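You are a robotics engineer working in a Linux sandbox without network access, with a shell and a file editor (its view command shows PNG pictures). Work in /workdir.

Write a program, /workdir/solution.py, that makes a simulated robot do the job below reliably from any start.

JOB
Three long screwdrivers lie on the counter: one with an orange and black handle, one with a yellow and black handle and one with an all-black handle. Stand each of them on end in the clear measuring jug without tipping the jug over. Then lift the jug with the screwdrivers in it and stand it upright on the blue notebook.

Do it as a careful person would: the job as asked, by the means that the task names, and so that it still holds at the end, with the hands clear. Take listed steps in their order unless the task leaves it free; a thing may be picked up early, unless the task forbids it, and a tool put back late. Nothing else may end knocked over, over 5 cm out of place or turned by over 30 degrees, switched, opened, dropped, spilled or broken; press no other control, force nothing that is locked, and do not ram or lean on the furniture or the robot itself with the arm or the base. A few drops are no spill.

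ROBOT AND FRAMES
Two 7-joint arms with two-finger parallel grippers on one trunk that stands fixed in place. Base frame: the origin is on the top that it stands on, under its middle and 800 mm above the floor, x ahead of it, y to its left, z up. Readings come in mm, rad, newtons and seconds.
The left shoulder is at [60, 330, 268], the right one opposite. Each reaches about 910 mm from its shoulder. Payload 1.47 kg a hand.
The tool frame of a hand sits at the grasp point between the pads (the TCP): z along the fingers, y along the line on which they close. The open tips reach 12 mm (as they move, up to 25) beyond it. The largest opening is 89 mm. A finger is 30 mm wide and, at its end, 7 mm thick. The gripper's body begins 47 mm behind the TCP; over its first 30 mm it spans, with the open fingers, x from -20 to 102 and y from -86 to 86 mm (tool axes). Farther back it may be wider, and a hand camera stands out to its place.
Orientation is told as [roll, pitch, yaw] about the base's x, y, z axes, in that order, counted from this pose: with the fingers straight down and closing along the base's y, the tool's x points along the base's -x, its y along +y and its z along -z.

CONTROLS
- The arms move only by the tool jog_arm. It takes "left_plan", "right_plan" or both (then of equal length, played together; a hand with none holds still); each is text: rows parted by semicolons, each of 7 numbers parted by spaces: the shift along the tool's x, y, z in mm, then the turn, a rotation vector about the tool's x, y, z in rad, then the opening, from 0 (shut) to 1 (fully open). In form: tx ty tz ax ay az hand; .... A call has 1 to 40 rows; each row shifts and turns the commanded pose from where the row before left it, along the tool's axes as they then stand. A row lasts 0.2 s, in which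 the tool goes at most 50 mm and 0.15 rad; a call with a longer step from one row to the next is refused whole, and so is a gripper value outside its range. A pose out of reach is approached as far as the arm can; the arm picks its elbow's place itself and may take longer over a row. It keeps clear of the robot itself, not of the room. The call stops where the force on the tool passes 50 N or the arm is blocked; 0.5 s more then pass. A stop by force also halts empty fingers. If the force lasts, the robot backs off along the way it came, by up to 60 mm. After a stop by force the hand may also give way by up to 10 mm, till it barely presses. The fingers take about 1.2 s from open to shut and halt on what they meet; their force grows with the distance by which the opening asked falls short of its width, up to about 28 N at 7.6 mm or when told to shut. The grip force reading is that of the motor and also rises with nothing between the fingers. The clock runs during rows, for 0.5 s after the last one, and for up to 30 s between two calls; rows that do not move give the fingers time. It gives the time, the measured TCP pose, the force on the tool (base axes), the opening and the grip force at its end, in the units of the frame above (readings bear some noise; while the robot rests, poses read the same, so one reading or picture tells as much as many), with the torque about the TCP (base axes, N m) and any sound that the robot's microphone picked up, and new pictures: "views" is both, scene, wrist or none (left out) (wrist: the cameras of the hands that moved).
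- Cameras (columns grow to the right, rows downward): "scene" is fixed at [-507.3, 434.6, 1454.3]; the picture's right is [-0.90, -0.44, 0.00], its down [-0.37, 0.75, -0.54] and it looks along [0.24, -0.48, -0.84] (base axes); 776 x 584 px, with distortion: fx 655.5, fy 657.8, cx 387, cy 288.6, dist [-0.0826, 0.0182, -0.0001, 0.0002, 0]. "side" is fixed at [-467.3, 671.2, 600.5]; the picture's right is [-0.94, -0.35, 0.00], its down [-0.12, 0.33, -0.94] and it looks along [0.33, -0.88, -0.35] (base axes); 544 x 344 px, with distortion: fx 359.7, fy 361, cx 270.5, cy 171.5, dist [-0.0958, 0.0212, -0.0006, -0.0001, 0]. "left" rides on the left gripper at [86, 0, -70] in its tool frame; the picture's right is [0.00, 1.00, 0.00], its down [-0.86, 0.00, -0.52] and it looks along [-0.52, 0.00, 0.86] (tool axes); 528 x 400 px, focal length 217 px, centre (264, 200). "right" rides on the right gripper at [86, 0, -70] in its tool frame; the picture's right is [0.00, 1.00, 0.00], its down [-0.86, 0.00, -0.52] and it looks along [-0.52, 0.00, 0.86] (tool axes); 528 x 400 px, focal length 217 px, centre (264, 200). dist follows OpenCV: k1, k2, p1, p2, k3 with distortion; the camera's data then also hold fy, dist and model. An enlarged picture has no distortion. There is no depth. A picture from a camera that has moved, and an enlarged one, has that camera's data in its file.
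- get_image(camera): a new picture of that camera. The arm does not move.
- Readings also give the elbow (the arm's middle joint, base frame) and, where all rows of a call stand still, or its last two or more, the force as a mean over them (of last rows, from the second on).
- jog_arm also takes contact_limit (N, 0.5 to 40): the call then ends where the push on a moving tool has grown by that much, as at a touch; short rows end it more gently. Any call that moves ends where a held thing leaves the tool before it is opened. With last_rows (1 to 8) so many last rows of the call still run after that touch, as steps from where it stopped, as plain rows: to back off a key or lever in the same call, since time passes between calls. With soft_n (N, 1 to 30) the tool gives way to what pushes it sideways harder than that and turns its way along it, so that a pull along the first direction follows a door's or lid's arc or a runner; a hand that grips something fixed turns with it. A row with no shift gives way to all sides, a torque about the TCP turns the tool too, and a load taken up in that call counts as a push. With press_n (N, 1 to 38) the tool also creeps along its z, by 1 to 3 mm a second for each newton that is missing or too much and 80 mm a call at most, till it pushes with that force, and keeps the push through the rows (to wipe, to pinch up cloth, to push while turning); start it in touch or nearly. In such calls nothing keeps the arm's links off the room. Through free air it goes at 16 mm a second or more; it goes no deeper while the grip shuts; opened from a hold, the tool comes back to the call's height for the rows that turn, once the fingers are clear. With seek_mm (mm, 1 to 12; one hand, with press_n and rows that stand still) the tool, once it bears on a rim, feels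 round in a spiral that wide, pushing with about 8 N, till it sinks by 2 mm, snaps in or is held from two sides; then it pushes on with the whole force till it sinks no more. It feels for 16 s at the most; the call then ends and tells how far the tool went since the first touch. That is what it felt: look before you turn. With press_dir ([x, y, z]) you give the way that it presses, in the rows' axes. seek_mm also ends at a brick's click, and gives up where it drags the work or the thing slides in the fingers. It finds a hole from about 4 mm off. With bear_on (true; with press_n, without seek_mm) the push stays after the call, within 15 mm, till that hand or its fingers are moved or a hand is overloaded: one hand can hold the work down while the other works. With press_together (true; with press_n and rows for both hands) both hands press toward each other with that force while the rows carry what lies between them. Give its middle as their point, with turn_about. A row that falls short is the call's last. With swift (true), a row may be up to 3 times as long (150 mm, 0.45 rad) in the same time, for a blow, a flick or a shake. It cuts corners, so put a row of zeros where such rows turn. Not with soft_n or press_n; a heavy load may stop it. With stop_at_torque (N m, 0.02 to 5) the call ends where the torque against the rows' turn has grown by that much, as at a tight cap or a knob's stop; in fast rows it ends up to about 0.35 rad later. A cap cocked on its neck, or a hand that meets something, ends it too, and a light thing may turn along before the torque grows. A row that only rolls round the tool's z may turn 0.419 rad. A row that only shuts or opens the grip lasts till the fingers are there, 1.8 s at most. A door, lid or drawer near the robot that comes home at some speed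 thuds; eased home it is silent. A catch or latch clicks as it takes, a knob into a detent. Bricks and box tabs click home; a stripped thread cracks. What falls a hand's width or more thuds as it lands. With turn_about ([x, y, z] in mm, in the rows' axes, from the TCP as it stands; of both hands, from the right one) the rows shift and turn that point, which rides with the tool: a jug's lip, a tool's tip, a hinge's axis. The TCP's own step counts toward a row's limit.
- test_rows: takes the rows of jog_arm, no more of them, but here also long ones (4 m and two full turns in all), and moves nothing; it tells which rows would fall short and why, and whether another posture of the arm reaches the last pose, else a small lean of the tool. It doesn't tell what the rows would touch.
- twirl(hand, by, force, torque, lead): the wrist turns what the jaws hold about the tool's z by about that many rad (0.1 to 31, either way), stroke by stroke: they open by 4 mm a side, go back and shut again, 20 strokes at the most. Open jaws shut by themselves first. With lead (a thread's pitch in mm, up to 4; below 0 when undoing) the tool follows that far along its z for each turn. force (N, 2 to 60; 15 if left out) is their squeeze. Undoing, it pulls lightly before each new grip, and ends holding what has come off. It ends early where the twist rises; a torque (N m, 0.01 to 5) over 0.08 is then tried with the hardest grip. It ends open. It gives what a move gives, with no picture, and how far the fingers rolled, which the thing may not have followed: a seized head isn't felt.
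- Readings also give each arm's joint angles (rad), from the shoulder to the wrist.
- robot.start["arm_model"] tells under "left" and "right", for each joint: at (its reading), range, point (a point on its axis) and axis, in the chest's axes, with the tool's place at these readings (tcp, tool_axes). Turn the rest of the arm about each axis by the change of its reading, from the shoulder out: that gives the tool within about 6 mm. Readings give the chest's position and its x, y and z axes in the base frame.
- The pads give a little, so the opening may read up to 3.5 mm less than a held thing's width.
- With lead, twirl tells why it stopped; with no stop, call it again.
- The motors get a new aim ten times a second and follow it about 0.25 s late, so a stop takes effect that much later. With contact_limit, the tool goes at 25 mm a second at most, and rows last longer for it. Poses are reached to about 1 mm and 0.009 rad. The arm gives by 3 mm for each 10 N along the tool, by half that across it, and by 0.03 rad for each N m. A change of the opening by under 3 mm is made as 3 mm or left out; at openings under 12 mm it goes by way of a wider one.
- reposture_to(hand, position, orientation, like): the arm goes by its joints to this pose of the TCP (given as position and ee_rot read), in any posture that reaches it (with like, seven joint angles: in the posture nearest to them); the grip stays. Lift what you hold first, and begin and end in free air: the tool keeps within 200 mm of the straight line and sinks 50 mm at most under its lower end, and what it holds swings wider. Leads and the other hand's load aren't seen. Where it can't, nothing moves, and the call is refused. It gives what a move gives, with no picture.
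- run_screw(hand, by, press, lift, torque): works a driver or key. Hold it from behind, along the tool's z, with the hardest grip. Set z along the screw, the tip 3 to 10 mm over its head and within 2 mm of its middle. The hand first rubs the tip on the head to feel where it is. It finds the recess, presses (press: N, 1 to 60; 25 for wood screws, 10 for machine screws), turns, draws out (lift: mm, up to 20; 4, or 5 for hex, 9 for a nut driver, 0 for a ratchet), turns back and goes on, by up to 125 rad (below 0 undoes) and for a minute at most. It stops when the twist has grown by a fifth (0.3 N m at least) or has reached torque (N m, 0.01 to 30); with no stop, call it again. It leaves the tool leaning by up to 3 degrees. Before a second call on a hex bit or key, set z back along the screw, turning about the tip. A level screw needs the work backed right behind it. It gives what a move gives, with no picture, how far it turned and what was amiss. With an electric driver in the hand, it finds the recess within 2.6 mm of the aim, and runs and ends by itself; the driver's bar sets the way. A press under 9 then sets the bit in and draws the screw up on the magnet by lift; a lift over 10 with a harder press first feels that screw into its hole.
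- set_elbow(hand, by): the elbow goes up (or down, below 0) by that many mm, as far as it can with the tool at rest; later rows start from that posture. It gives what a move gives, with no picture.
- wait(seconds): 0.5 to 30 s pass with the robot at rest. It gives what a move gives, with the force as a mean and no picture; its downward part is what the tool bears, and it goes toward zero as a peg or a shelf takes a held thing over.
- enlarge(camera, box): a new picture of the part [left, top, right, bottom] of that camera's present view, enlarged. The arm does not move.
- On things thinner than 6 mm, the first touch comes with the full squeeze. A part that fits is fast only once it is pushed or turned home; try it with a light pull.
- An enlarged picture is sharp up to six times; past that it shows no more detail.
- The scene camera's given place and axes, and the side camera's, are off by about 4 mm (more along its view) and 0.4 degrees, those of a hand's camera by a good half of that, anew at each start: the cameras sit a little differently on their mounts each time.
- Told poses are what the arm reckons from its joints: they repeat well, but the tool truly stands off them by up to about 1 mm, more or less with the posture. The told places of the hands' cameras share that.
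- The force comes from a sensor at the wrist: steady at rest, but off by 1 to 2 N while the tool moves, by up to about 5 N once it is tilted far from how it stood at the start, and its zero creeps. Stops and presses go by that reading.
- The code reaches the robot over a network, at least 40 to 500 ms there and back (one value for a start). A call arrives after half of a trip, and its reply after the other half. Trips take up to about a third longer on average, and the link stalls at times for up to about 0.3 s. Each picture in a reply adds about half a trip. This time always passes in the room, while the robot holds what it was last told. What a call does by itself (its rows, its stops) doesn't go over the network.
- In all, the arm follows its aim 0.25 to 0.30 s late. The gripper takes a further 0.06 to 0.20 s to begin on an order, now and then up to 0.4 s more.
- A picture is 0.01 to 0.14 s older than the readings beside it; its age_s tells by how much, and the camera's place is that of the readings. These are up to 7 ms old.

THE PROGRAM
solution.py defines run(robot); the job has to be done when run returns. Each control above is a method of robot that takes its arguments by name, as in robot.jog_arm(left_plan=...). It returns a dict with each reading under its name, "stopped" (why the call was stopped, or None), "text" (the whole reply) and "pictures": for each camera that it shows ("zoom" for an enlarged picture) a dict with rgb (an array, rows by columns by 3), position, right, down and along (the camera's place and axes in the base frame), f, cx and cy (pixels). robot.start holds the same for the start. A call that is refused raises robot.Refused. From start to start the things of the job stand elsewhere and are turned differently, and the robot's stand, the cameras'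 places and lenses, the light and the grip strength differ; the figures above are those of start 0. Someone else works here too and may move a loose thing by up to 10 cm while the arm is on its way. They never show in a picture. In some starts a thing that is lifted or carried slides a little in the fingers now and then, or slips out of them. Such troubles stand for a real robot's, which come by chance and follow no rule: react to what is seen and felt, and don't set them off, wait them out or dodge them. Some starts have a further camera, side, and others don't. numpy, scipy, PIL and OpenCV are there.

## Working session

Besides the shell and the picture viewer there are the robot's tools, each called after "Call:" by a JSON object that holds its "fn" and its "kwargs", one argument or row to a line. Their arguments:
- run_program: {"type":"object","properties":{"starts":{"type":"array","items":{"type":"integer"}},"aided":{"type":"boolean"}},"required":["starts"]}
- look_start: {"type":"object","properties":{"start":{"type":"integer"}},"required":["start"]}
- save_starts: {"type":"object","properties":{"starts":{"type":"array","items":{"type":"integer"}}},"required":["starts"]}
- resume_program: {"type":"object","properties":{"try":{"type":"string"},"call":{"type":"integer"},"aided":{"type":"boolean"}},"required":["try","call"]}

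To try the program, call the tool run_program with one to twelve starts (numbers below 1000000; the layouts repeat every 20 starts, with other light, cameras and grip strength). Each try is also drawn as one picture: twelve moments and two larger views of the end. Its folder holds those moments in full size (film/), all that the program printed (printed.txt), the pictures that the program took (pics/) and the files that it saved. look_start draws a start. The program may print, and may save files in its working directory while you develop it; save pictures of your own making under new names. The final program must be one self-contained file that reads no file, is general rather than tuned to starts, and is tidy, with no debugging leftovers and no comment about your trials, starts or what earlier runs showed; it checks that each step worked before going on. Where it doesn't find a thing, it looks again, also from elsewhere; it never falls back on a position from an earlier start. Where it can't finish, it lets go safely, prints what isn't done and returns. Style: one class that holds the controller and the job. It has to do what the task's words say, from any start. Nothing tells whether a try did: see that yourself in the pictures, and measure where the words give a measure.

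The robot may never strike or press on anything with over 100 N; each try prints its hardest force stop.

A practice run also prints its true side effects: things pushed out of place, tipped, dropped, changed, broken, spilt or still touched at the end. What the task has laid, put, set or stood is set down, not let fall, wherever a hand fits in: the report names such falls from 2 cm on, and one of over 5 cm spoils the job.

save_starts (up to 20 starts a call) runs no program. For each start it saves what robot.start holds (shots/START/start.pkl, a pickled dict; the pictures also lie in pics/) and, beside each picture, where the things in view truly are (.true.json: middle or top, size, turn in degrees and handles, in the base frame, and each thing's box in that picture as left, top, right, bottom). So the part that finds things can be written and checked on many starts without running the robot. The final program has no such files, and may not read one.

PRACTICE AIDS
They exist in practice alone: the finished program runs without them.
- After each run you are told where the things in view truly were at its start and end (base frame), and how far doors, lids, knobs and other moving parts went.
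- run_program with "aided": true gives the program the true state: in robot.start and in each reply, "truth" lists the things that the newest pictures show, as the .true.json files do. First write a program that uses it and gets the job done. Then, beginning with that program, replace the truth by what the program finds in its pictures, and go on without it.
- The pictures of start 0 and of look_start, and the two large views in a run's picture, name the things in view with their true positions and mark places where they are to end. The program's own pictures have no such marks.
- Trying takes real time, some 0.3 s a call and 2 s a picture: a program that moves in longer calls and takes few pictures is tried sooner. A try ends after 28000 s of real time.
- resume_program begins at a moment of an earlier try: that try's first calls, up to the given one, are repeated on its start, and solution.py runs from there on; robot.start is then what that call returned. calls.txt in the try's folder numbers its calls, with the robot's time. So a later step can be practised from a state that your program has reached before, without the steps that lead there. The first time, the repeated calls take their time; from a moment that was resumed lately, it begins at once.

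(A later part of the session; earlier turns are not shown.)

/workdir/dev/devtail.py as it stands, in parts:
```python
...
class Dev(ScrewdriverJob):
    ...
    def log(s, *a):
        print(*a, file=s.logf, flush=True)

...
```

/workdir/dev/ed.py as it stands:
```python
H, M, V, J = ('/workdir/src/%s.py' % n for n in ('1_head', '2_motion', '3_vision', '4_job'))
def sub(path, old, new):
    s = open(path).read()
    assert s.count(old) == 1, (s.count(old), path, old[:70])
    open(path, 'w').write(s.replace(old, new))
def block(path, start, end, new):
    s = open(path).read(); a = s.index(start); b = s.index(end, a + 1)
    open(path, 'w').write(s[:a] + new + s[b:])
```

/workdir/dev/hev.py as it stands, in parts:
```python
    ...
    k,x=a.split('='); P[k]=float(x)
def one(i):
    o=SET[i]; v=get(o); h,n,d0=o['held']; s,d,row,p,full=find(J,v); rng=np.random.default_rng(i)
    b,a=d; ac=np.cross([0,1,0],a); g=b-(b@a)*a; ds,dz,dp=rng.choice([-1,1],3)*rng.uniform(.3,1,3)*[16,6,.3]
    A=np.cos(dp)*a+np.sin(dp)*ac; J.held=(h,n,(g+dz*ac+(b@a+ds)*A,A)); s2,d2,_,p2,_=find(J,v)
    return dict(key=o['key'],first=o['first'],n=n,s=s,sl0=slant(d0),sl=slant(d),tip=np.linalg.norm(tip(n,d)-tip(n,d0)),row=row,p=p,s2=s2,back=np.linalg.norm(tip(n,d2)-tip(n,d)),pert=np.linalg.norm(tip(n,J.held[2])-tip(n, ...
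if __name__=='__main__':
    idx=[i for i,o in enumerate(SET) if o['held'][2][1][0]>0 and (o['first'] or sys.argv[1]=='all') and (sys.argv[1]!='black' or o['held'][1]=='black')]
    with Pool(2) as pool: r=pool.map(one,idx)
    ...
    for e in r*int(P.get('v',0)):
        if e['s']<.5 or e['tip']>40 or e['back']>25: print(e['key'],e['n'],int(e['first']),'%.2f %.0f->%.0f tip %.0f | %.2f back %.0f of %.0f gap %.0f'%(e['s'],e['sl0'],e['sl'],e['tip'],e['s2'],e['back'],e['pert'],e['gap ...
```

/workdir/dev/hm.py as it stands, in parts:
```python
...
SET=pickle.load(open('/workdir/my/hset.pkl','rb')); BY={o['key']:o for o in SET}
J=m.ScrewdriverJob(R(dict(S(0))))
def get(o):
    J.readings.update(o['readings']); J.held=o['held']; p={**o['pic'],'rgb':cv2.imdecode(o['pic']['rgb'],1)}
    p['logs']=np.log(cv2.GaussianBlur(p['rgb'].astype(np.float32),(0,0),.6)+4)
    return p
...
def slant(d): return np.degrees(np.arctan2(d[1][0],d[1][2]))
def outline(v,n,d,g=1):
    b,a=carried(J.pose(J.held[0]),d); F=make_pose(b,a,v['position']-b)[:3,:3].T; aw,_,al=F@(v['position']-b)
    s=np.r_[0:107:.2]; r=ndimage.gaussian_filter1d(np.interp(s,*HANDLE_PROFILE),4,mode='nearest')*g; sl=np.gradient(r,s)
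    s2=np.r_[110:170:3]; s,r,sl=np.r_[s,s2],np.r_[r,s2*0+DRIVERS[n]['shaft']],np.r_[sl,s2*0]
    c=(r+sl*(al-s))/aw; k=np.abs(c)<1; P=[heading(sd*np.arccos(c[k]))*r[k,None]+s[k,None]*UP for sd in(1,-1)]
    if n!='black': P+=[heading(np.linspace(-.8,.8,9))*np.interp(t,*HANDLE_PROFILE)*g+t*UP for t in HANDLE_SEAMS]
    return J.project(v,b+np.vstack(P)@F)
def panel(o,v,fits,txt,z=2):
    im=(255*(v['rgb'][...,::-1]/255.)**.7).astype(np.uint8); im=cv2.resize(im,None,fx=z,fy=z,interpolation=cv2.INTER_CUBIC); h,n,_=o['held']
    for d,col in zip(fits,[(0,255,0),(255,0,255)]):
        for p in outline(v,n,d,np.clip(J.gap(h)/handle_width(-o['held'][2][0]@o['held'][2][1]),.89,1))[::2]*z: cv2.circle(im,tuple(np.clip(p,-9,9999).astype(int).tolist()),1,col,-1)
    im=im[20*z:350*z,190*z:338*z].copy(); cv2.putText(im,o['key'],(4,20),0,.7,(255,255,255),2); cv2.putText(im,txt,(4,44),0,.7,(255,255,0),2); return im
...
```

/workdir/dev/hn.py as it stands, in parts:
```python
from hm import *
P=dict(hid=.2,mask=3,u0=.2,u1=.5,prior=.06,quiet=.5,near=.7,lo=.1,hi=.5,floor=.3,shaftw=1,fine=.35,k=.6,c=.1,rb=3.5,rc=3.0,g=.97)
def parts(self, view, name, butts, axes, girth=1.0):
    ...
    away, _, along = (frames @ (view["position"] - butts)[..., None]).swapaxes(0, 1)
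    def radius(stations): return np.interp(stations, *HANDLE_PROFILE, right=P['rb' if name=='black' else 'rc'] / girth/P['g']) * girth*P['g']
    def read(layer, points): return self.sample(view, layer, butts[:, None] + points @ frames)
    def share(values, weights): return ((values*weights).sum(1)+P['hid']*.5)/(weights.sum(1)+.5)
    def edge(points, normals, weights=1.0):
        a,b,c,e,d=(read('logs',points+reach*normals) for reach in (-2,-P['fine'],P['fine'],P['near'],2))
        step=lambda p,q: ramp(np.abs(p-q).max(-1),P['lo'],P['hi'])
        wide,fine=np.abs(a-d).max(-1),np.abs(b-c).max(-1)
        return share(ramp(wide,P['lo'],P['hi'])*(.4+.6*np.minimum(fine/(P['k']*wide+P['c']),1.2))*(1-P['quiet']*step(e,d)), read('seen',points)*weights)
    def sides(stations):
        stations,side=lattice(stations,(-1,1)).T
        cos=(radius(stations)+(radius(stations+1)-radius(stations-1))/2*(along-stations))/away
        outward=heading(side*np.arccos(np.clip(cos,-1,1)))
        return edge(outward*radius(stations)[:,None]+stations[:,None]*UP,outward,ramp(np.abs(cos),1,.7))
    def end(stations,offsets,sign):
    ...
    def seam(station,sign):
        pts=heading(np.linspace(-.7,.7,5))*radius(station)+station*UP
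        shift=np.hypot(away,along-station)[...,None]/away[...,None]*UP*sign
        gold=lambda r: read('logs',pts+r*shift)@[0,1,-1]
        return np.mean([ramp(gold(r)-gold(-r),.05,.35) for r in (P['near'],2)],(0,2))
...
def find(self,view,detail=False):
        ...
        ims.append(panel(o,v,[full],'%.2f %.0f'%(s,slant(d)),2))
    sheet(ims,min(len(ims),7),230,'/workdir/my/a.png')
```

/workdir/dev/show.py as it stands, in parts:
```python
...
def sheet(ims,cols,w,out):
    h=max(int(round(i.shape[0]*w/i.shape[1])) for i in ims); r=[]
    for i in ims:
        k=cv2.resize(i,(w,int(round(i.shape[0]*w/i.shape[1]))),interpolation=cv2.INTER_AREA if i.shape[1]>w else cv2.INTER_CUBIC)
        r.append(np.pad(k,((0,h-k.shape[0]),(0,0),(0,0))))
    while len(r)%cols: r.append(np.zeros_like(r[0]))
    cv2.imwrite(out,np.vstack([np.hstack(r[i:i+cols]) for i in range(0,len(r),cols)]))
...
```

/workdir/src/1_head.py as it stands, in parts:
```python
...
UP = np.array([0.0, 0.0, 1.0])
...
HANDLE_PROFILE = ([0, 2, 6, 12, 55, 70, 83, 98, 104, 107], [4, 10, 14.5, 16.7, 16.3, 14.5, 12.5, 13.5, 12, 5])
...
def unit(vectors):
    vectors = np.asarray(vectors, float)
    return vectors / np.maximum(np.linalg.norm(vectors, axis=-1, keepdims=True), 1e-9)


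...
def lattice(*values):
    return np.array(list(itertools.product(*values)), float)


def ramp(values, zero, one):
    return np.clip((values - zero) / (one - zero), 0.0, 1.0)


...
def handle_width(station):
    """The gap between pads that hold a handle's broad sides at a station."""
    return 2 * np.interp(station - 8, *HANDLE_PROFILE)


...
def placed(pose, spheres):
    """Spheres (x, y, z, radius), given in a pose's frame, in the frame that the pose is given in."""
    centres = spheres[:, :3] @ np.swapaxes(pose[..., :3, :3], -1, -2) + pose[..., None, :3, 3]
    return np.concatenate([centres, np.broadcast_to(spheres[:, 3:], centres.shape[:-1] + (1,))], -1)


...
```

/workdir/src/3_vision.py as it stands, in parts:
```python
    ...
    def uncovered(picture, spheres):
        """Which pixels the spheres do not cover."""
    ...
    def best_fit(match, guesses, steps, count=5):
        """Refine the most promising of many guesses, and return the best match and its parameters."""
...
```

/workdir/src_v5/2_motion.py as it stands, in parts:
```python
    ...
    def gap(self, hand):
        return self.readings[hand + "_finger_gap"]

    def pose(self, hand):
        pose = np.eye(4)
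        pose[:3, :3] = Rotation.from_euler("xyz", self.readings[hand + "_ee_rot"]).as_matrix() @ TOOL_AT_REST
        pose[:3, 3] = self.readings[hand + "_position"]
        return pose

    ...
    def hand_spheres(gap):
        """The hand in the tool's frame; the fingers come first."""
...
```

```bash
cd /workdir/dev; export OMP_NUM_THREADS=1 OPENBLAS_NUM_THREADS=1; cat > hprof.py <<'E'
from hn import *
def prof(k):
    o=BY[k]; view=get(o); self=J
    hand, name, (butt, axis) = self.held
    tool, across = self.pose(hand), np.cross([0, 1, 0], axis)
    grip = butt - (butt @ axis) * axis
    girth = np.clip(self.gap(hand) / handle_width(-butt @ axis), 0.89, 1.0)
    view={**view,'level':np.median(view['logs']),'seen':self.uncovered(view,placed(tool,self.hand_spheres(self.gap(hand))-[0,0,0,3]))}
    print(k,'slant %.0f gap %.1f'%(slant(o['held'][2]),self.gap(hand)))
    for ang in np.r_[-.4:.31:.1]:
        def pp(r):
            rows=np.insert(r,2,ang,1)
            axes = np.cos(rows[..., 2:3]) * axis + np.sin(rows[..., 2:3]) * across
            butts=grip + rows[..., 1:2] * across + (butt @ axis + rows[..., :1]) * axes
            butts = (butts + rows[:, 3:4] * [0, 1, 0]) @ tool[:3, :3].T + tool[:3, 3]
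            axes = unit(axes + rows[:, 4:] * [0, 1, 0]) @ tool[:3, :3].T
            return parts(self,view, name, butts, axes, girth)
        s,r=self.best_fit(lambda r:np.exp(np.log(.3+pp(r)).mean(0))-.3,lattice(np.r_[-20:21:2],np.r_[-16:17:2],(-2,0,2),[0]),(1.5,1.5,1,.015),4)
        print('  %+.1f %.2f'%(ang,s),r[:2].round(1),pp(r[None])[:5,0])
for k in sys.argv[1:]: prof(k)
E
python hprof.py 19.40:19 17.38:18 13.23:77 17.37:199
```

```text
19.40:19 slant 72 gap 32.0
  -0.4 0.67 [6.5 4.9] [0.69 0.63 0.62 0.57 0.59]
  -0.3 0.66 [3.8 1.1] [0.76 0.65 0.53 0.59 0.59]
  -0.2 0.62 [ 1.9 -0.2] [0.66 0.64 0.47 0.52 0.61]
  -0.1 0.60 [-0.1  1.2] [0.57 0.62 0.61 0.41 0.56]
  -0.0 0.62 [-0.8 -0.8] [0.78 0.64 0.6  0.35 0.54]
  +0.1 0.56 [-1.8  0. ] [0.79 0.55 0.58 0.21 0.5 ]
  +0.2 0.55 [  0.8 -16.7] [0.53 0.63 0.4  0.43 0.5 ]
  +0.3 0.51 [  1.2 -14.3] [0.55 0.61 0.44 0.24 0.48]
17.38:18 slant 90 gap 33.7
  -0.4 0.67 [-2.   6.8] [0.64 0.82 0.59 0.51 0.7 ]
  -0.3 0.69 [-2.6  6.5] [0.68 0.85 0.56 0.65 0.63]
  -0.2 0.65 [-1.9  9.1] [0.68 0.86 0.55 0.44 0.63]
  -0.1 0.63 [-5.6 -7.9] [0.49 0.78 0.53 0.53 0.63]
  -0.0 0.69 [-4.2 -5.1] [0.57 0.8  0.59 0.62 0.62]
  +0.1 0.61 [-3.7 -7.5] [0.48 0.78 0.46 0.48 0.62]
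  +0.2 0.59 [ -3.5 -13.7] [0.31 0.8  0.53 0.52 0.55]
  +0.3 0.52 [4.7 6.6] [0.57 0.47 0.67 0.15 0.53]
13.23:77 slant 62 gap 33.6
  -0.4 0.61 [ 5.9 12.1] [0.7  0.6  0.62 0.33 0.53]
  -0.3 0.65 [2.9 7.4] [0.7  0.62 0.66 0.42 0.57]
  -0.2 0.66 [0.6 4.3] [0.72 0.63 0.6  0.53 0.53]
  -0.1 0.67 [-1.5  2.2] [0.71 0.68 0.57 0.66 0.46]
  -0.0 0.68 [-3.   1.2] [0.67 0.66 0.55 0.62 0.62]
  +0.1 0.68 [-4.3  1.4] [0.74 0.69 0.6  0.48 0.65]
  +0.2 0.63 [-5.3  2. ] [0.74 0.63 0.58 0.36 0.59]
  +0.3 0.61 [ -1.7 -10.6] [0.6  0.65 0.42 0.51 0.61]
17.37:199 slant 81 gap 29.6
  -0.4 0.50 [6.1 0.7] [0.58 0.4  0.42 0.21 0.6 ]
  -0.3 0.50 [4.2 0.1] [0.56 0.43 0.44 0.29 0.47]
  -0.2 0.51 [3.6 1.8] [0.57 0.4  0.39 0.35 0.53]
  -0.1 0.56 [2.8 3.1] [0.55 0.53 0.45 0.5  0.49]
  -0.0 0.60 [2.8 4.8] [0.59 0.52 0.58 0.52 0.48]
  +0.1 0.59 [2.7 7.1] [0.56 0.56 0.71 0.4  0.45]
  +0.2 0.58 [3.3 0.7] [0.52 0.57 0.67 0.41 0.44]
  +0.3 0.50 [  5.1 -13. ] [0.31 0.5  0.35 0.58 0.44]
```

```bash
cd /workdir/dev; python - <<'E'
from hn import *
ims=[]
keys=['19.40:19','17.38:18','13.23:77','17.37:199','19.51:96','19.48:18']+[o['key'] for o in SET if o['held'][1]=='black' and not o['first'] and o['key'].startswith('19.')][::2][:6]
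for k in keys:
    o=BY[k]; v=get(o); s,d,row,p,full=find(J,v); z=5
    im=cv2.resize((255*(v['rgb'][...,::-1]/255.)**.8).astype(np.uint8),None,fx=z,fy=z,interpolation=cv2.INTER_CUBIC)
    P2=outline(v,'black',full,.97*np.clip(J.gap(o['held'][0])/33.3,.89,1)); 
    for q in P2*z: cv2.circle(im,tuple(np.clip(q,-9,9999).astype(int).tolist()),1,(0,255,0),-1)
    im=im[50*z:160*z,234*z:294*z].copy(); cv2.putText(im,k,(4,20),0,.6,(255,255,255),2); ims.append(im)
sheet(ims,6,240,'/workdir/my/a.png')
E
```

```text
(no output)
```

View /workdir/my/a.png

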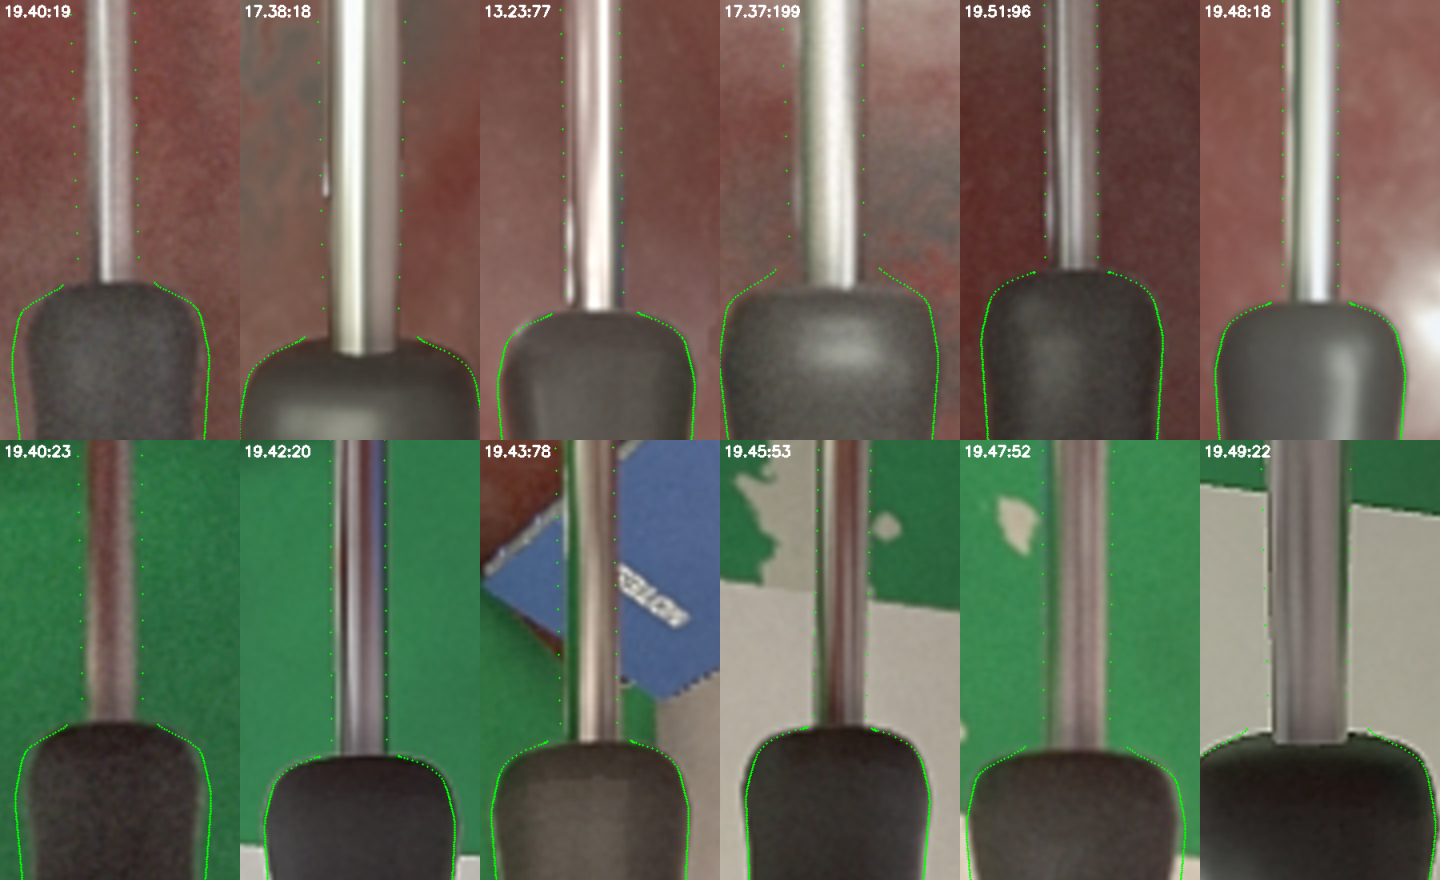

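```bash
cd /workdir/dev; export OMP_NUM_THREADS=1 OPENBLAS_NUM_THREADS=1; python - <<'E'
from ed import *
f='hn.py'
sub(f,"""    def sides(stations):
        stations,side=lattice(stations,(-1,1)).T
""","""    def sides(stations):
        l,r=oneside(np.array(stations,float),-1),oneside(np.array(stations,float),1)
        return P['mn']*np.minimum(l,r)+(1-P['mn'])*(l+r)/2
    def oneside(stations,side):
""")
sub(f,"P=dict(","HANDLE_PROFILE=([0,2,6,12,55,70,83,98,103,105.5,107],[4,10,14.5,16.7,16.3,14.5,12.5,13.5,12.3,9.5,3])\nP=dict(mn=1,")
E
python hprof.py 19.40:19 17.38:18 13.23:77; for a in "mn=1" "mn=1 prior=.04" "mn=1 quiet=.8" "mn=1 fine=.25 k=.45" "mn=1 rb=3.3"; do echo $a; timeout 200 python hev.py black $a; done
```

```text
19.40:19 slant 72 gap 32.0
  -0.4 0.65 [6.8 5.4] [0.7  0.62 0.61 0.51 0.53]
  -0.3 0.63 [3.7 1.3] [0.74 0.63 0.47 0.56 0.56]
  -0.2 0.60 [ 1.9 -0.1] [0.65 0.65 0.46 0.48 0.54]
  -0.1 0.59 [-0.1  1.1] [0.55 0.63 0.58 0.4  0.52]
  -0.0 0.54 [  1.8 -19.5] [0.46 0.62 0.34 0.49 0.57]
  +0.1 0.51 [-1.8  0.1] [0.78 0.6  0.43 0.18 0.4 ]
  +0.2 0.53 [  0.8 -16.7] [0.53 0.64 0.38 0.39 0.46]
  +0.3 0.49 [  1.9 -20.2] [0.36 0.62 0.37 0.35 0.42]
17.38:18 slant 90 gap 33.7
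  -0.4 0.64 [-2.1  6.7] [0.64 0.84 0.56 0.42 0.65]
  -0.3 0.66 [-2.6  6. ] [0.59 0.85 0.49 0.61 0.65]
  -0.2 0.57 [-2.8  5.9] [0.5  0.82 0.35 0.48 0.56]
  -0.1 0.61 [-5.8 -8.1] [0.5  0.82 0.49 0.43 0.62]
  -0.0 0.65 [-4.3 -5.2] [0.57 0.83 0.54 0.57 0.48]
  +0.1 0.55 [-3.9 -8.5] [0.44 0.79 0.3  0.51 0.45]
  +0.2 0.54 [ -3.4 -14. ] [0.31 0.71 0.42 0.52 0.45]
  +0.3 0.46 [ -2.  -18.4] [0.04 0.7  0.42 0.5  0.45]
13.23:77 slant 62 gap 33.6
  -0.4 0.57 [ 6.6 13.4] [0.71 0.57 0.52 0.32 0.46]
  -0.3 0.61 [3.3 8.3] [0.69 0.6  0.62 0.35 0.52]
  -0.2 0.62 [0.8 4.6] [0.72 0.62 0.59 0.39 0.51]
  -0.1 0.65 [-1.4  2.3] [0.69 0.68 0.54 0.61 0.47]
  -0.0 0.65 [-3.   0.9] [0.69 0.7  0.52 0.56 0.54]
  +0.1 0.64 [-4.4  1.3] [0.74 0.66 0.56 0.42 0.55]
  +0.2 0.60 [-5.3  2.1] [0.67 0.63 0.61 0.29 0.53]
  +0.3 0.57 [ -1.6 -10.5] [0.59 0.7  0.4  0.43 0.45]
mn=1
first black 46 score [0.26 0.48 0.53 0.62] tip [  3.   9.  25.  78. 154.] back [ 1.  3. 26. 36. 45.] dslant [-20.  -7.  -2.   1.   4.] s2 [0.45 0.46 0.51 0.59]
mn=1 prior=.04
first black 46 score [0.28 0.48 0.55 0.62] tip [  3.   8.  25.  78. 154.] back [ 1.  4. 28. 42. 51.] dslant [-20.  -7.  -1.   1.   5.] s2 [0.46 0.48 0.53 0.6 ]
mn=1 quiet=.8
first black 46 score [0.25 0.48 0.53 0.6 ] tip [  3.   7.  26.  78. 123.] back [ 0.  4. 23. 36. 42.] dslant [-22.  -7.  -1.   2.   4.] s2 [0.32 0.45 0.5  0.57]
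mn=1 fine=.25 k=.45
first black 46 score [0.25 0.47 0.52 0.61] tip [  3.   8.  24.  77. 121.] back [ 0.  4. 32. 44. 49.] dslant [-20.  -6.  -2.   1.   2.] s2 [0.39 0.45 0.5  0.57]
mn=1 rb=3.3
first black 46 score [0.27 0.48 0.53 0.62] tip [ 3.  8. 17. 58. 78.] back [ 1.  5. 24. 43. 73.] dslant [-17.  -5.  -2.   1.   3.] s2 [0.32 0.46 0.51 0.59]
```

```bash
cd /workdir/dev; export OMP_NUM_THREADS=1 OPENBLAS_NUM_THREADS=1; sed -i "s/quiet=.5/quiet=.7/" hn.py; sed -i "s/e\['s'\]<.5 or e\['tip'\]>40 or e\['back'\]>25/e['s']<.45 or e['tip']>35 or e['back']>45/" hev.py; timeout 575 python hev.py all v=1
```

```text
first colour 73 score [0.41 0.46 0.53 0.6 ] tip [ 1.  5. 11. 17. 80.] back [ 0.  1. 12. 18. 22.] dslant [-3. -2. -0.  3.  5.] s2 [0.4  0.44 0.51 0.58]
first black 46 score [0.26 0.48 0.52 0.61] tip [  3.   8.  24.  86. 143.] back [ 0.  4. 26. 42. 44.] dslant [-23.  -6.  -1.   2.   6.] s2 [0.37 0.45 0.51 0.58]
later colour 151 score [0.31 0.39 0.51 0.6 ] tip [ 2.  8. 43. 68. 97.] back [  0.   1.  11.  33. 118.] dslant [-18.  -2.   2.   6.  15.] s2 [0.33 0.37 0.48 0.58]
later black 83 score [0.13 0.47 0.54 0.61] tip [  3.  10.  18.  78. 133.] back [  0.   5.  36.  46. 142.] dslant [-7. -5.  1.  5.  7.] s2 [0.36 0.45 0.52 0.58]
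13.23:17 black 1 0.48 42->18 tip 77 | 0.50 back 2 of 68 gap 30 [-1. 13.] [0.79 0.43 0.47 0.35 0.38 1.  ]
13.23:18 black 0 0.47 42->18 tip 77 | 0.49 back 1 of 40 gap 30 [-1. 13.] [0.79 0.41 0.45 0.36 0.38 1.  ]
13.23:96 black 0 0.62 51->55 tip 13 | 0.60 back 46 of 50 gap 33 [-1. -2.] [0.83 0.53 0.68 0.66 0.3  1.  ]
13.26:115 orange 1 0.41 120->118 tip 9 | 0.43 back 6 of 21 gap 33 [9. 6.] [0.7  0.44 0.47 0.34 0.45 0.   0.53 0.95]
17.33:107 orange 1 0.45 62->38 tip 80 | 0.47 back 1 of 38 gap 30 [ 0. -1.] [0.64 0.59 0.34 0.33 0.49 0.67 0.23 1.  ]
17.33:111 orange 0 0.40 62->44 tip 67 | 0.44 back 8 of 56 gap 30 [10. -9.] [0.42 0.5  0.16 0.32 0.42 0.56 0.57 1.  ]
17.37:101 black 1 0.26 81->119 tip 143 | 0.37 back 39 of 30 gap 34 [16. 12.] [0.02 0.39 0.33 0.42 0.18 0.9 ]
17.37:102 black 0 0.30 81->119 tip 133 | 0.43 back 39 of 26 gap 34 [0. 8.] [0.28 0.2  0.41 0.31 0.23 1.  ]
17.37:299 black 0 0.58 81->81 tip 3 | 0.55 back 57 of 53 gap 30 [-1.  4.] [0.55 0.64 0.54 0.56 0.38 0.98]
18.28:17 black 0 0.13 62->95 tip 133 | 0.36 back 142 of 23 gap 27 [30.  8.] [0.03 0.93 0.09 0.07 0.2  0.19]
18.30:169 yellow 0 0.53 102->119 tip 40 | 0.55 back 1 of 27 gap 34 [  6. -11.] [0.62 0.62 0.32 0.49 0.66 0.44 0.75 1.  ]
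18.37:85 orange 0 0.39 78->66 tip 27 | 0.37 back 44 of 45 gap 32 [1. 7.] [0.6  0.37 0.62 0.43 0.26 0.   0.73 0.89]
18.37:88 orange 0 0.40 53->67 tip 36 | 0.41 back 32 of 39 gap 32 [ 4. -4.] [0.58 0.33 0.67 0.5  0.28 0.   0.77 0.92]
18.37:99 orange 0 0.31 53->87 tip 97 | 0.33 back 33 of 51 gap 32 [-3.  1.] [0.61 0.67 0.28 0.42 0.32 0.   0.82 0.22]
18.37:101 orange 0 0.31 53->87 tip 96 | 0.34 back 34 of 54 gap 32 [-3.  0.] [0.58 0.69 0.24 0.43 0.32 0.   0.87 0.22]
19.40:19 black 1 0.57 72->43 tip 90 | 0.60 back 7 of 27 gap 32 [11. 11.] [0.77 0.56 0.59 0.54 0.42 1.  ]
19.41:21 yellow 0 0.42 85->89 tip 11 | 0.41 back 2 of 40 gap 34 [ 1. -1.] [0.45 0.82 0.07 0.63 0.63 0.   0.61 0.73]
19.41:36 yellow 0 0.37 87->90 tip 15 | 0.38 back 93 of 40 gap 32 [4. 4.] [0.57 0.62 0.25 0.54 0.42 0.07 0.92 0.11]
19.41:44 yellow 0 0.44 84->88 tip 14 | 0.41 back 2 of 35 gap 32 [2. 1.] [0.37 0.84 0.17 0.68 0.4  0.   0.88 0.87]
19.41:56 yellow 0 0.37 83->89 tip 19 | 0.36 back 118 of 42 gap 32 [ 3. -0.] [0.52 0.66 0.2  0.44 0.58 0.   1.   0.22]
19.43:47 black 1 0.52 42->20 tip 78 | 0.53 back 5 of 44 gap 25 [1. 7.] [0.81 0.41 0.46 0.49 0.44 1.  ]
19.43:49 black 0 0.52 42->20 tip 79 | 0.53 back 4 of 63 gap 25 [1. 6.] [0.8  0.46 0.43 0.48 0.45 1.  ]
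19.46:38 yellow 0 0.54 135->118 tip 64 | 0.58 back 1 of 19 gap 34 [  1. -12.] [0.4  0.8  0.24 0.62 0.63 0.54 0.83 1.  ]
19.46:46 yellow 0 0.53 135->116 tip 68 | 0.56 back 2 of 42 gap 34 [  5. -11.] [0.7  0.59 0.47 0.6  0.45 0.34 0.85 0.89]
19.46:48 yellow 0 0.53 135->116 tip 68 | 0.53 back 5 of 36 gap 34 [  4. -12.] [0.57 0.56 0.46 0.57 0.46 0.42 0.83 0.99]
19.46:50 yellow 0 0.53 135->116 tip 68 | 0.52 back 6 of 46 gap 34 [  3. -12.] [0.56 0.71 0.44 0.5  0.45 0.4  0.82 1.  ]
19.46:57 yellow 0 0.53 135->118 tip 63 | 0.57 back 0 of 54 gap 34 [  7. -12.] [0.43 0.75 0.31 0.48 0.64 0.52 0.75 1.  ]
19.46:59 yellow 0 0.56 135->117 tip 65 | 0.54 back 3 of 32 gap 34 [  6. -12.] [0.44 0.58 0.48 0.54 0.66 0.49 0.93 1.  ]
19.46:66 yellow 0 0.56 135->118 tip 64 | 0.56 back 0 of 43 gap 34 [  6. -13.] [0.45 0.66 0.52 0.57 0.57 0.44 0.91 1.  ]
19.46:68 yellow 0 0.58 135->118 tip 63 | 0.56 back 0 of 30 gap 34 [  7. -13.] [0.57 0.64 0.46 0.59 0.58 0.47 0.91 1.  ]
19.46:70 yellow 0 0.55 134->118 tip 61 | 0.57 back 1 of 24 gap 34 [  6. -13.] [0.45 0.74 0.48 0.56 0.56 0.39 0.89 1.  ]
19.46:77 yellow 0 0.53 136->116 tip 68 | 0.52 back 0 of 58 gap 34 [  6. -11.] [0.74 0.64 0.33 0.56 0.47 0.41 0.82 0.89]
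19.46:79 yellow 0 0.52 134->116 tip 66 | 0.57 back 0 of 23 gap 34 [  0. -10.] [0.72 0.54 0.36 0.57 0.43 0.46 0.76 0.93]
19.46:89 yellow 0 0.55 130->117 tip 43 | 0.55 back 0 of 33 gap 34 [-1. -5.] [0.68 0.89 0.29 0.51 0.65 0.27 0.77 1.  ]
19.47:19 yellow 1 0.41 120->119 tip 9 | 0.40 back 4 of 18 gap 28 [ 8. -2.] [0.44 0.57 0.39 0.35 0.51 0.04 0.64 0.77]
19.47:21 yellow 0 0.42 120->120 tip 10 | 0.39 back 2 of 24 gap 28 [10. -0.] [0.43 0.55 0.32 0.53 0.48 0.06 0.64 0.77]
19.48:22 black 0 0.60 54->58 tip 14 | 0.56 back 46 of 52 gap 34 [-1. -1.] [0.63 0.72 0.46 0.62 0.36 1.  ]
19.50:24 orange 0 0.51 58->74 tip 43 | 0.54 back 1 of 30 gap 34 [ 2. -9.] [0.41 0.43 0.49 0.63 0.36 0.68 0.75 1.  ]
19.51:65 orange 0 0.52 64->80 tip 43 | 0.54 back 5 of 34 gap 33 [ 1. -7.] [0.28 0.63 0.51 0.48 0.49 0.72 0.81 0.85]
```

```bash
cd /workdir/dev; export OMP_NUM_THREADS=1 OPENBLAS_NUM_THREADS=1; grep "held\|standing" ../runs/019_start50/log.txt | head -4; grep "held" ../runs/019_start51/log.txt | sed -n 3,6p; python hprof.py 19.50:20 19.50:24 19.51:65 | cut -c1-60; python - <<'E'
from hn import *
ims=[]
for k in '19.50:20 19.50:24 19.51:55 19.51:65 17.33:111'.split():
    o=BY[k]; v=get(o); s,d,row,p,full=find(J,v)
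    ims.append(panel(o,v,[full,o['held'][2]],'%.2f %.0f'%(s,slant(d)),3))
sheet(ims,5,330,'/workdir/my/a.png')
E
```

```text
   standing 6 0.16  side 105 lean 5 tip [ 8. 41.]
   held 21 0.66 flip +1 slant 62 tip change 14 along 2
   held 25 0.90 flip +1 slant 58 tip change 1 along 1
   standing 37 0.57  side 30 lean 14 tip [7. 6.]
   held 56 0.60 flip +1 slant 72 tip change 30 along -2
   held 66 0.96 flip +1 slant 64 tip change 22 along -3
   held 69 0.99 flip +1 slant 72 tip change 3 along 1
   held 97 0.64 flip +1 slant 62 tip change 23 along -1
19.50:20 slant 62 gap 33.6
  -0.4 0.41 [3.8 9.7] [0.58 0.02 0.32 0.23 0.3 ]
  -0.3 0.50 [ 6.7 14.5] [0.57 0.5  0.55 0.56 0.49]
  -0.2 0.50 [5.3 7. ] [0.5  0.52 0.57 0.59 0.48]
  -0.1 0.51 [ 3.6 -0.1] [0.56 0.53 0.47 0.61 0.49]
  -0.0 0.51 [ 2. -4.] [0.34 0.56 0.48 0.62 0.52]
  +0.1 0.54 [  2.4 -11.2] [0.12 0.57 0.29 0.64 0.52]
  +0.2 0.54 [  3. -15.] [0.36 0.51 0.29 0.55 0.51]
  +0.3 0.49 [  4.4 -12.8] [0.37 0.12 0.53 0.33 0.43]
19.50:24 slant 58 gap 33.6
  -0.4 0.31 [ 2.3 19.4] [0.02 0.02 0.39 0.21 0.22]
  -0.3 0.32 [ 0.6 10.3] [0.02 0.02 0.31 0.26 0.22]
  -0.2 0.39 [0.8 2.2] [0.37 0.04 0.37 0.19 0.34]
  -0.1 0.44 [ 0.4 -1.1] [0.47 0.08 0.37 0.29 0.31]
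  -0.0 0.47 [-0.3 -3.8] [0.48 0.19 0.35 0.29 0.38]
  +0.1 0.48 [-0.2 -1. ] [0.44 0.63 0.54 0.34 0.22]
  +0.2 0.51 [-0.6 -3.6] [0.45 0.57 0.47 0.66 0.34]
  +0.3 0.57 [ 1.9 -9.4] [0.38 0.43 0.5  0.62 0.36]
19.51:65 slant 64 gap 32.8
  -0.4 0.32 [14.4 15.7] [0.38 0.49 0.59 0.18 0.38]
  -0.3 0.35 [ 9.3 12.6] [0.61 0.52 0.65 0.14 0.43]
  -0.2 0.36 [5.4 8.8] [0.26 0.5  0.68 0.2  0.41]
  -0.1 0.41 [3.5 4.7] [0.3  0.49 0.64 0.21 0.43]
  -0.0 0.46 [-1.7 -7.5] [0.6  0.22 0.35 0.16 0.37]
  +0.1 0.48 [ 0.5 -2.4] [0.53 0.63 0.54 0.54 0.27]
  +0.2 0.53 [ 0.9 -5.9] [0.25 0.61 0.42 0.47 0.41]
  +0.3 0.57 [ 0.9 -7.6] [0.3  0.63 0.53 0.47 0.46]
```

View /workdir/my/a.png

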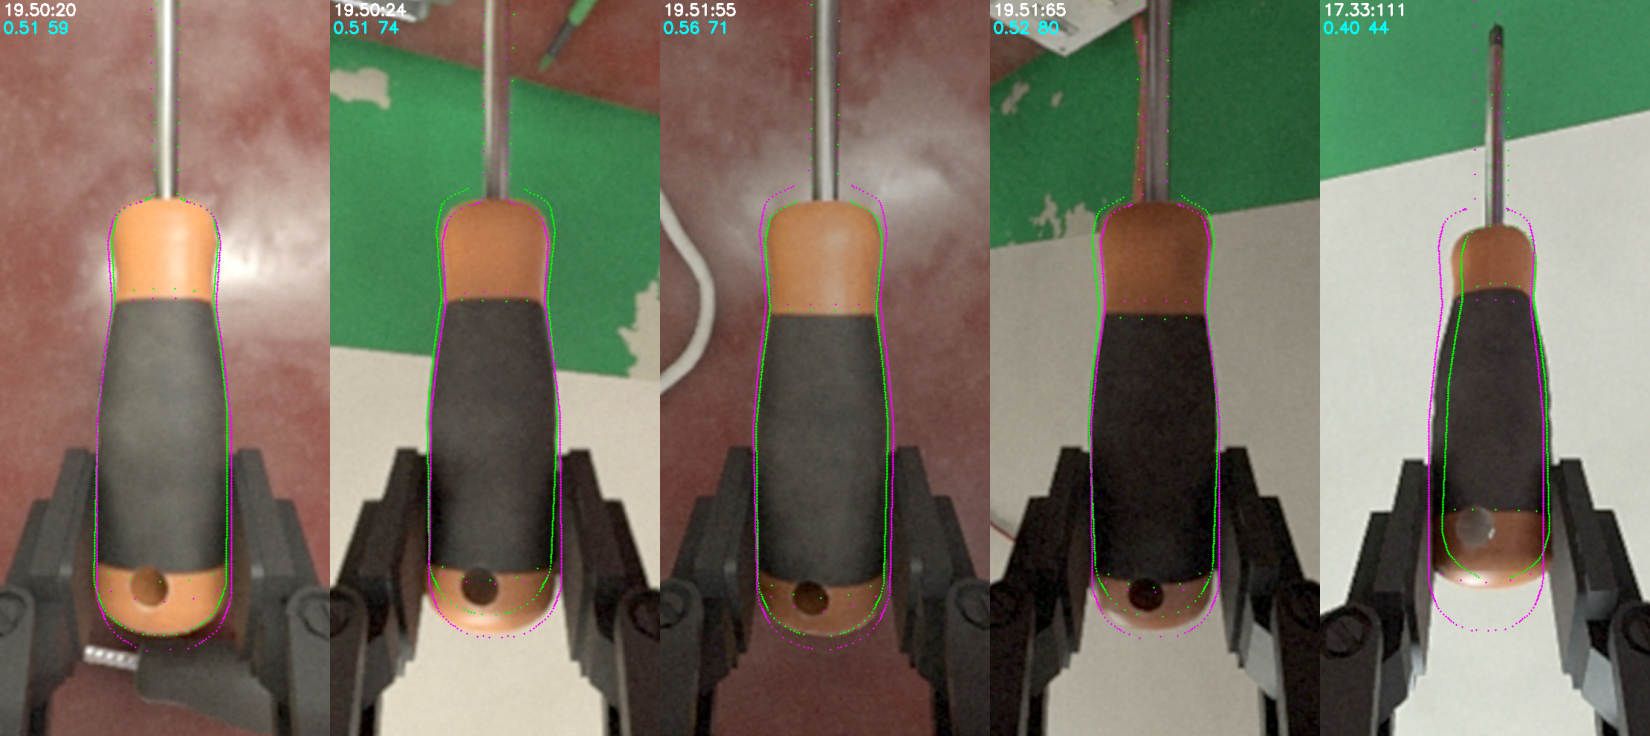

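```bash
cd /workdir/dev; export OMP_NUM_THREADS=1 OPENBLAS_NUM_THREADS=1; python - <<'E'
from ed import *
f='hn.py'
block(f,"    def edge(points","    def sides(","""    def pixel(points): return np.linalg.norm(points-np.stack([away,0*away,along],-1),axis=-1,keepdims=True)/view['f']
    def edge(points, normals, weights=1.0):
        a,b,c,d=(read('logs',points+reach*normals*pixel(points)) for reach in (-P['wide'],-P['fine'],P['fine'],P['wide']))
        wide=np.abs(a-d).max(-1); A,B,C,D=np.exp([a,b,c,d]) if P['lin'] else (a,b,c,d)
        sharp=((B-C)*(A-D)).sum(-1)/(((A-D)**2).sum(-1)+1e-6)
        return share(ramp(wide,P['lo'],P['hi'])*(P['base']+(1-P['base'])*ramp(sharp,0,P['k'])), read('seen',points)*weights)
""")
block(f,"        shift=np.hypot","    out=[","""        shift=np.hypot(away,along-station)[...,None]/away[...,None]*UP*sign*pixel(pts)
        gold=lambda r: read('logs',pts+r*shift)@[0,1,-1]
        return np.mean([ramp(gold(r)-gold(-r),.05,.35) for r in (P['fine'],P['wide'])],(0,2))
""")
sub(f,"P=dict(","P=dict(wide=4,lin=1,base=.3,")
sub(f,"fine=.35,k=.6","fine=1,k=.9")
sub('hev.py',"if o['held'][2][1][0]>0 and","if o['held'][2][1][0]>0 and not bad(o) and (sys.argv[1]!='half' or o['first'] or i%2) and")
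sub('hev.py',"sys.argv[1]=='all')","sys.argv[1] in('all','half'))")
sub('hev.py',"def one(i):","""def bad(o):
    r,n=o['key'].split(':'); n=int(n)
    return (r=='19.46' and 37<n<92) or (r=='19.41' and 18<n<68) or (r=='18.37' and 82<n<103) or (r=='17.37' and n in(101,102)) or o['key'] in('18.28:17','18.30:169','10.3:173')
def one(i):""")
E
python hn.py 19.50:24 19.51:65 17.33:111 19.40:19 17.38:18 19.47:19 19.41:21 17.37:101; timeout 500 python hev.py half v=1
```

```text
19.50:24 orange 0.59 slant 58->61 tip 6 [ 0.52 -1.46  0.04 -1.35  0.01] [0.52 0.62 0.61 0.61 0.52 0.56 0.47 1.  ] 1.6s
19.51:65 orange 0.59 slant 64->71 tip 19 [-0.33 -4.15  0.13  1.32 -0.01] [0.73 0.63 0.46 0.7  0.64 0.37 0.58 0.98] 1.5s
17.33:111 orange 0.50 slant 62->43 tip 68 [10.1  -6.73 -0.32  2.73 -0.01] [0.52 0.73 0.27 0.4  0.62 0.58 0.55 1.  ] 1.4s
19.40:19 black 0.65 slant 72->45 tip 86 [ 9.48  8.99 -0.48 -0.54 -0.01] [0.8  0.73 0.71 0.62 0.47 1.  ] 1.1s
17.38:18 black 0.62 slant 90->70 tip 59 [-2.5   5.75 -0.34 -0.74  0.02] [0.67 0.84 0.59 0.54 0.59 0.88] 1.2s
19.47:19 yellow 0.46 slant 120->120 tip 9 [ 8.82 -1.12 -0.   -1.17  0.  ] [0.47 0.71 0.31 0.69 0.37 0.09 0.62 0.9 ] 1.3s
19.41:21 yellow 0.47 slant 85->90 tip 11 [ 0.9  -2.18  0.08 -3.53  0.03] [0.69 0.68 0.36 0.63 0.53 0.   0.53 0.92] 1.3s
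17.37:101 black 0.24 slant 81->77 tip 38 [-36.57   0.98  -0.07  -2.02   0.01] [0.66 0.02 0.35 0.38 0.07 0.67] 1.1s
first colour 73 score [0.46 0.5  0.54 0.59] tip [ 2.  5. 11. 13. 83.] back [ 0.  1.  8. 15. 20.] dslant [-3. -3. -0.  2.  3.] s2 [0.43 0.49 0.51 0.56]
first black 45 score [0.49 0.5  0.56 0.64] tip [ 5. 13. 41. 71. 86.] back [ 0.  2. 18. 28. 88.] dslant [-20. -12.  -4.  -1.   1.] s2 [0.46 0.48 0.53 0.61]
later colour 74 score [0.45 0.54 0.56 0.64] tip [ 2.  5. 14. 17. 19.] back [ 0.  1.  8. 15. 18.] dslant [-2. -1.  1.  4.  6.] s2 [0.42 0.47 0.53 0.61]
later black 48 score [0.56 0.56 0.57 0.67] tip [ 3. 12. 21. 66. 73.] back [ 0.  3. 31. 39. 72.] dslant [-19.  -7.  -2.   3.   4.] s2 [0.52 0.54 0.55 0.64]
13.23:17 black 1 0.57 42->26 tip 63 | 0.57 back 19 of 68 gap 30 [-3. -2.] [0.74 0.52 0.46 0.51 0.58 1.  ]
13.23:18 black 0 0.57 42->24 tip 66 | 0.59 back 15 of 40 gap 30 [-3.  1.] [0.75 0.53 0.49 0.53 0.57 1.  ]
17.29:155 black 1 0.49 72->59 tip 47 | 0.49 back 14 of 35 gap 30 [ 1. -2.] [0.7  0.5  0.31 0.29 0.61 0.95]
17.29:175 black 1 0.49 72->73 tip 5 | 0.46 back 88 of 27 gap 30 [-2.  1.] [0.73 0.51 0.32 0.23 0.46 0.94]
17.33:107 orange 1 0.55 62->38 tip 83 | 0.57 back 1 of 39 gap 30 [ 0. -2.] [0.72 0.72 0.53 0.37 0.46 0.72 0.52 1.  ]
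17.37:299 black 0 0.57 81->80 tip 2 | 0.54 back 72 of 53 gap 30 [-2.  3.] [0.72 0.64 0.56 0.67 0.15 0.99]
17.38:18 black 1 0.62 90->70 tip 59 | 0.60 back 6 of 52 gap 34 [-2.  6.] [0.67 0.84 0.59 0.54 0.59 0.88]
18.24:65 black 0 0.56 105->80 tip 66 | 0.58 back 15 of 20 gap 33 [-3.  4.] [0.66 0.71 0.34 0.57 0.63 0.9 ]
19.40:19 black 1 0.65 72->45 tip 86 | 0.68 back 4 of 27 gap 32 [9. 9.] [0.8  0.73 0.71 0.62 0.47 1.  ]
19.43:47 black 1 0.57 42->22 tip 75 | 0.60 back 4 of 44 gap 25 [0. 1.] [0.82 0.51 0.53 0.5  0.56 1.  ]
19.43:49 black 0 0.58 42->23 tip 73 | 0.58 back 7 of 63 gap 25 [-0. -1.] [0.81 0.57 0.57 0.49 0.51 1.  ]
19.47:21 yellow 0 0.45 120->120 tip 8 | 0.42 back 2 of 24 gap 28 [ 8. -1.] [0.5  0.7  0.26 0.67 0.37 0.08 0.59 0.94]
```

```bash
cd /workdir/dev; export OMP_NUM_THREADS=1 OPENBLAS_NUM_THREADS=1; python - <<'E'
from ed import *
f='hn.py'
sub(f,"np.interp(stations, *HANDLE_PROFILE, right=","np.interp(stations,HANDLE_PROFILE[0],np.array(HANDLE_PROFILE[1])*np.interp(HANDLE_PROFILE[0],(55,83),(1,P['gc'])), right=")
sub(f,"P=dict(","P=dict(gc=1,")
E
for a in "gc=.96" "gc=.93" "gc=.96 g=1" "gc=.96 rb=3.2" "gc=.96 prior=.1" "gc=.93 prior=.1 rb=3.2"; do echo $a; timeout 200 python hev.py black $a; done
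```

```text
gc=.96
first black 45 score [0.5  0.5  0.56 0.64] tip [ 3.  7. 32. 63. 72.] back [ 0.  2. 18. 24. 29.] dslant [-17.  -9.  -1.   1.   1.] s2 [0.47 0.48 0.53 0.6 ]
gc=.93
first black 45 score [0.5  0.51 0.55 0.63] tip [ 3. 11. 28. 59. 72.] back [ 0.  3. 15. 35. 40.] dslant [-16.  -6.   1.   4.   8.] s2 [0.46 0.48 0.51 0.6 ]
gc=.96 g=1
first black 45 score [0.49 0.5  0.57 0.65] tip [ 3. 10. 32. 72. 88.] back [ 0.  2. 24. 46. 86.] dslant [-21.  -9.  -2.   0.   1.] s2 [0.47 0.5  0.54 0.62]
gc=.96 rb=3.2
first black 45 score [0.5  0.51 0.56 0.65] tip [ 2.  7. 27. 68. 73.] back [ 0.  2. 17. 32. 44.] dslant [-18.  -9.  -1.   1.   2.] s2 [0.48 0.48 0.52 0.61]
gc=.96 prior=.1
first black 45 score [0.48 0.49 0.54 0.62] tip [ 2.  7. 21. 58. 72.] back [ 0.  4. 24. 40. 57.] dslant [-16.  -6.  -1.   1.   2.] s2 [0.44 0.44 0.5  0.57]
gc=.93 prior=.1 rb=3.2
first black 45 score [0.5  0.5  0.54 0.63] tip [ 3.  9. 20. 54. 72.] back [ 1.  7. 24. 34. 39.] dslant [-15.  -5.   1.   2.   4.] s2 [0.47 0.47 0.49 0.57]
```

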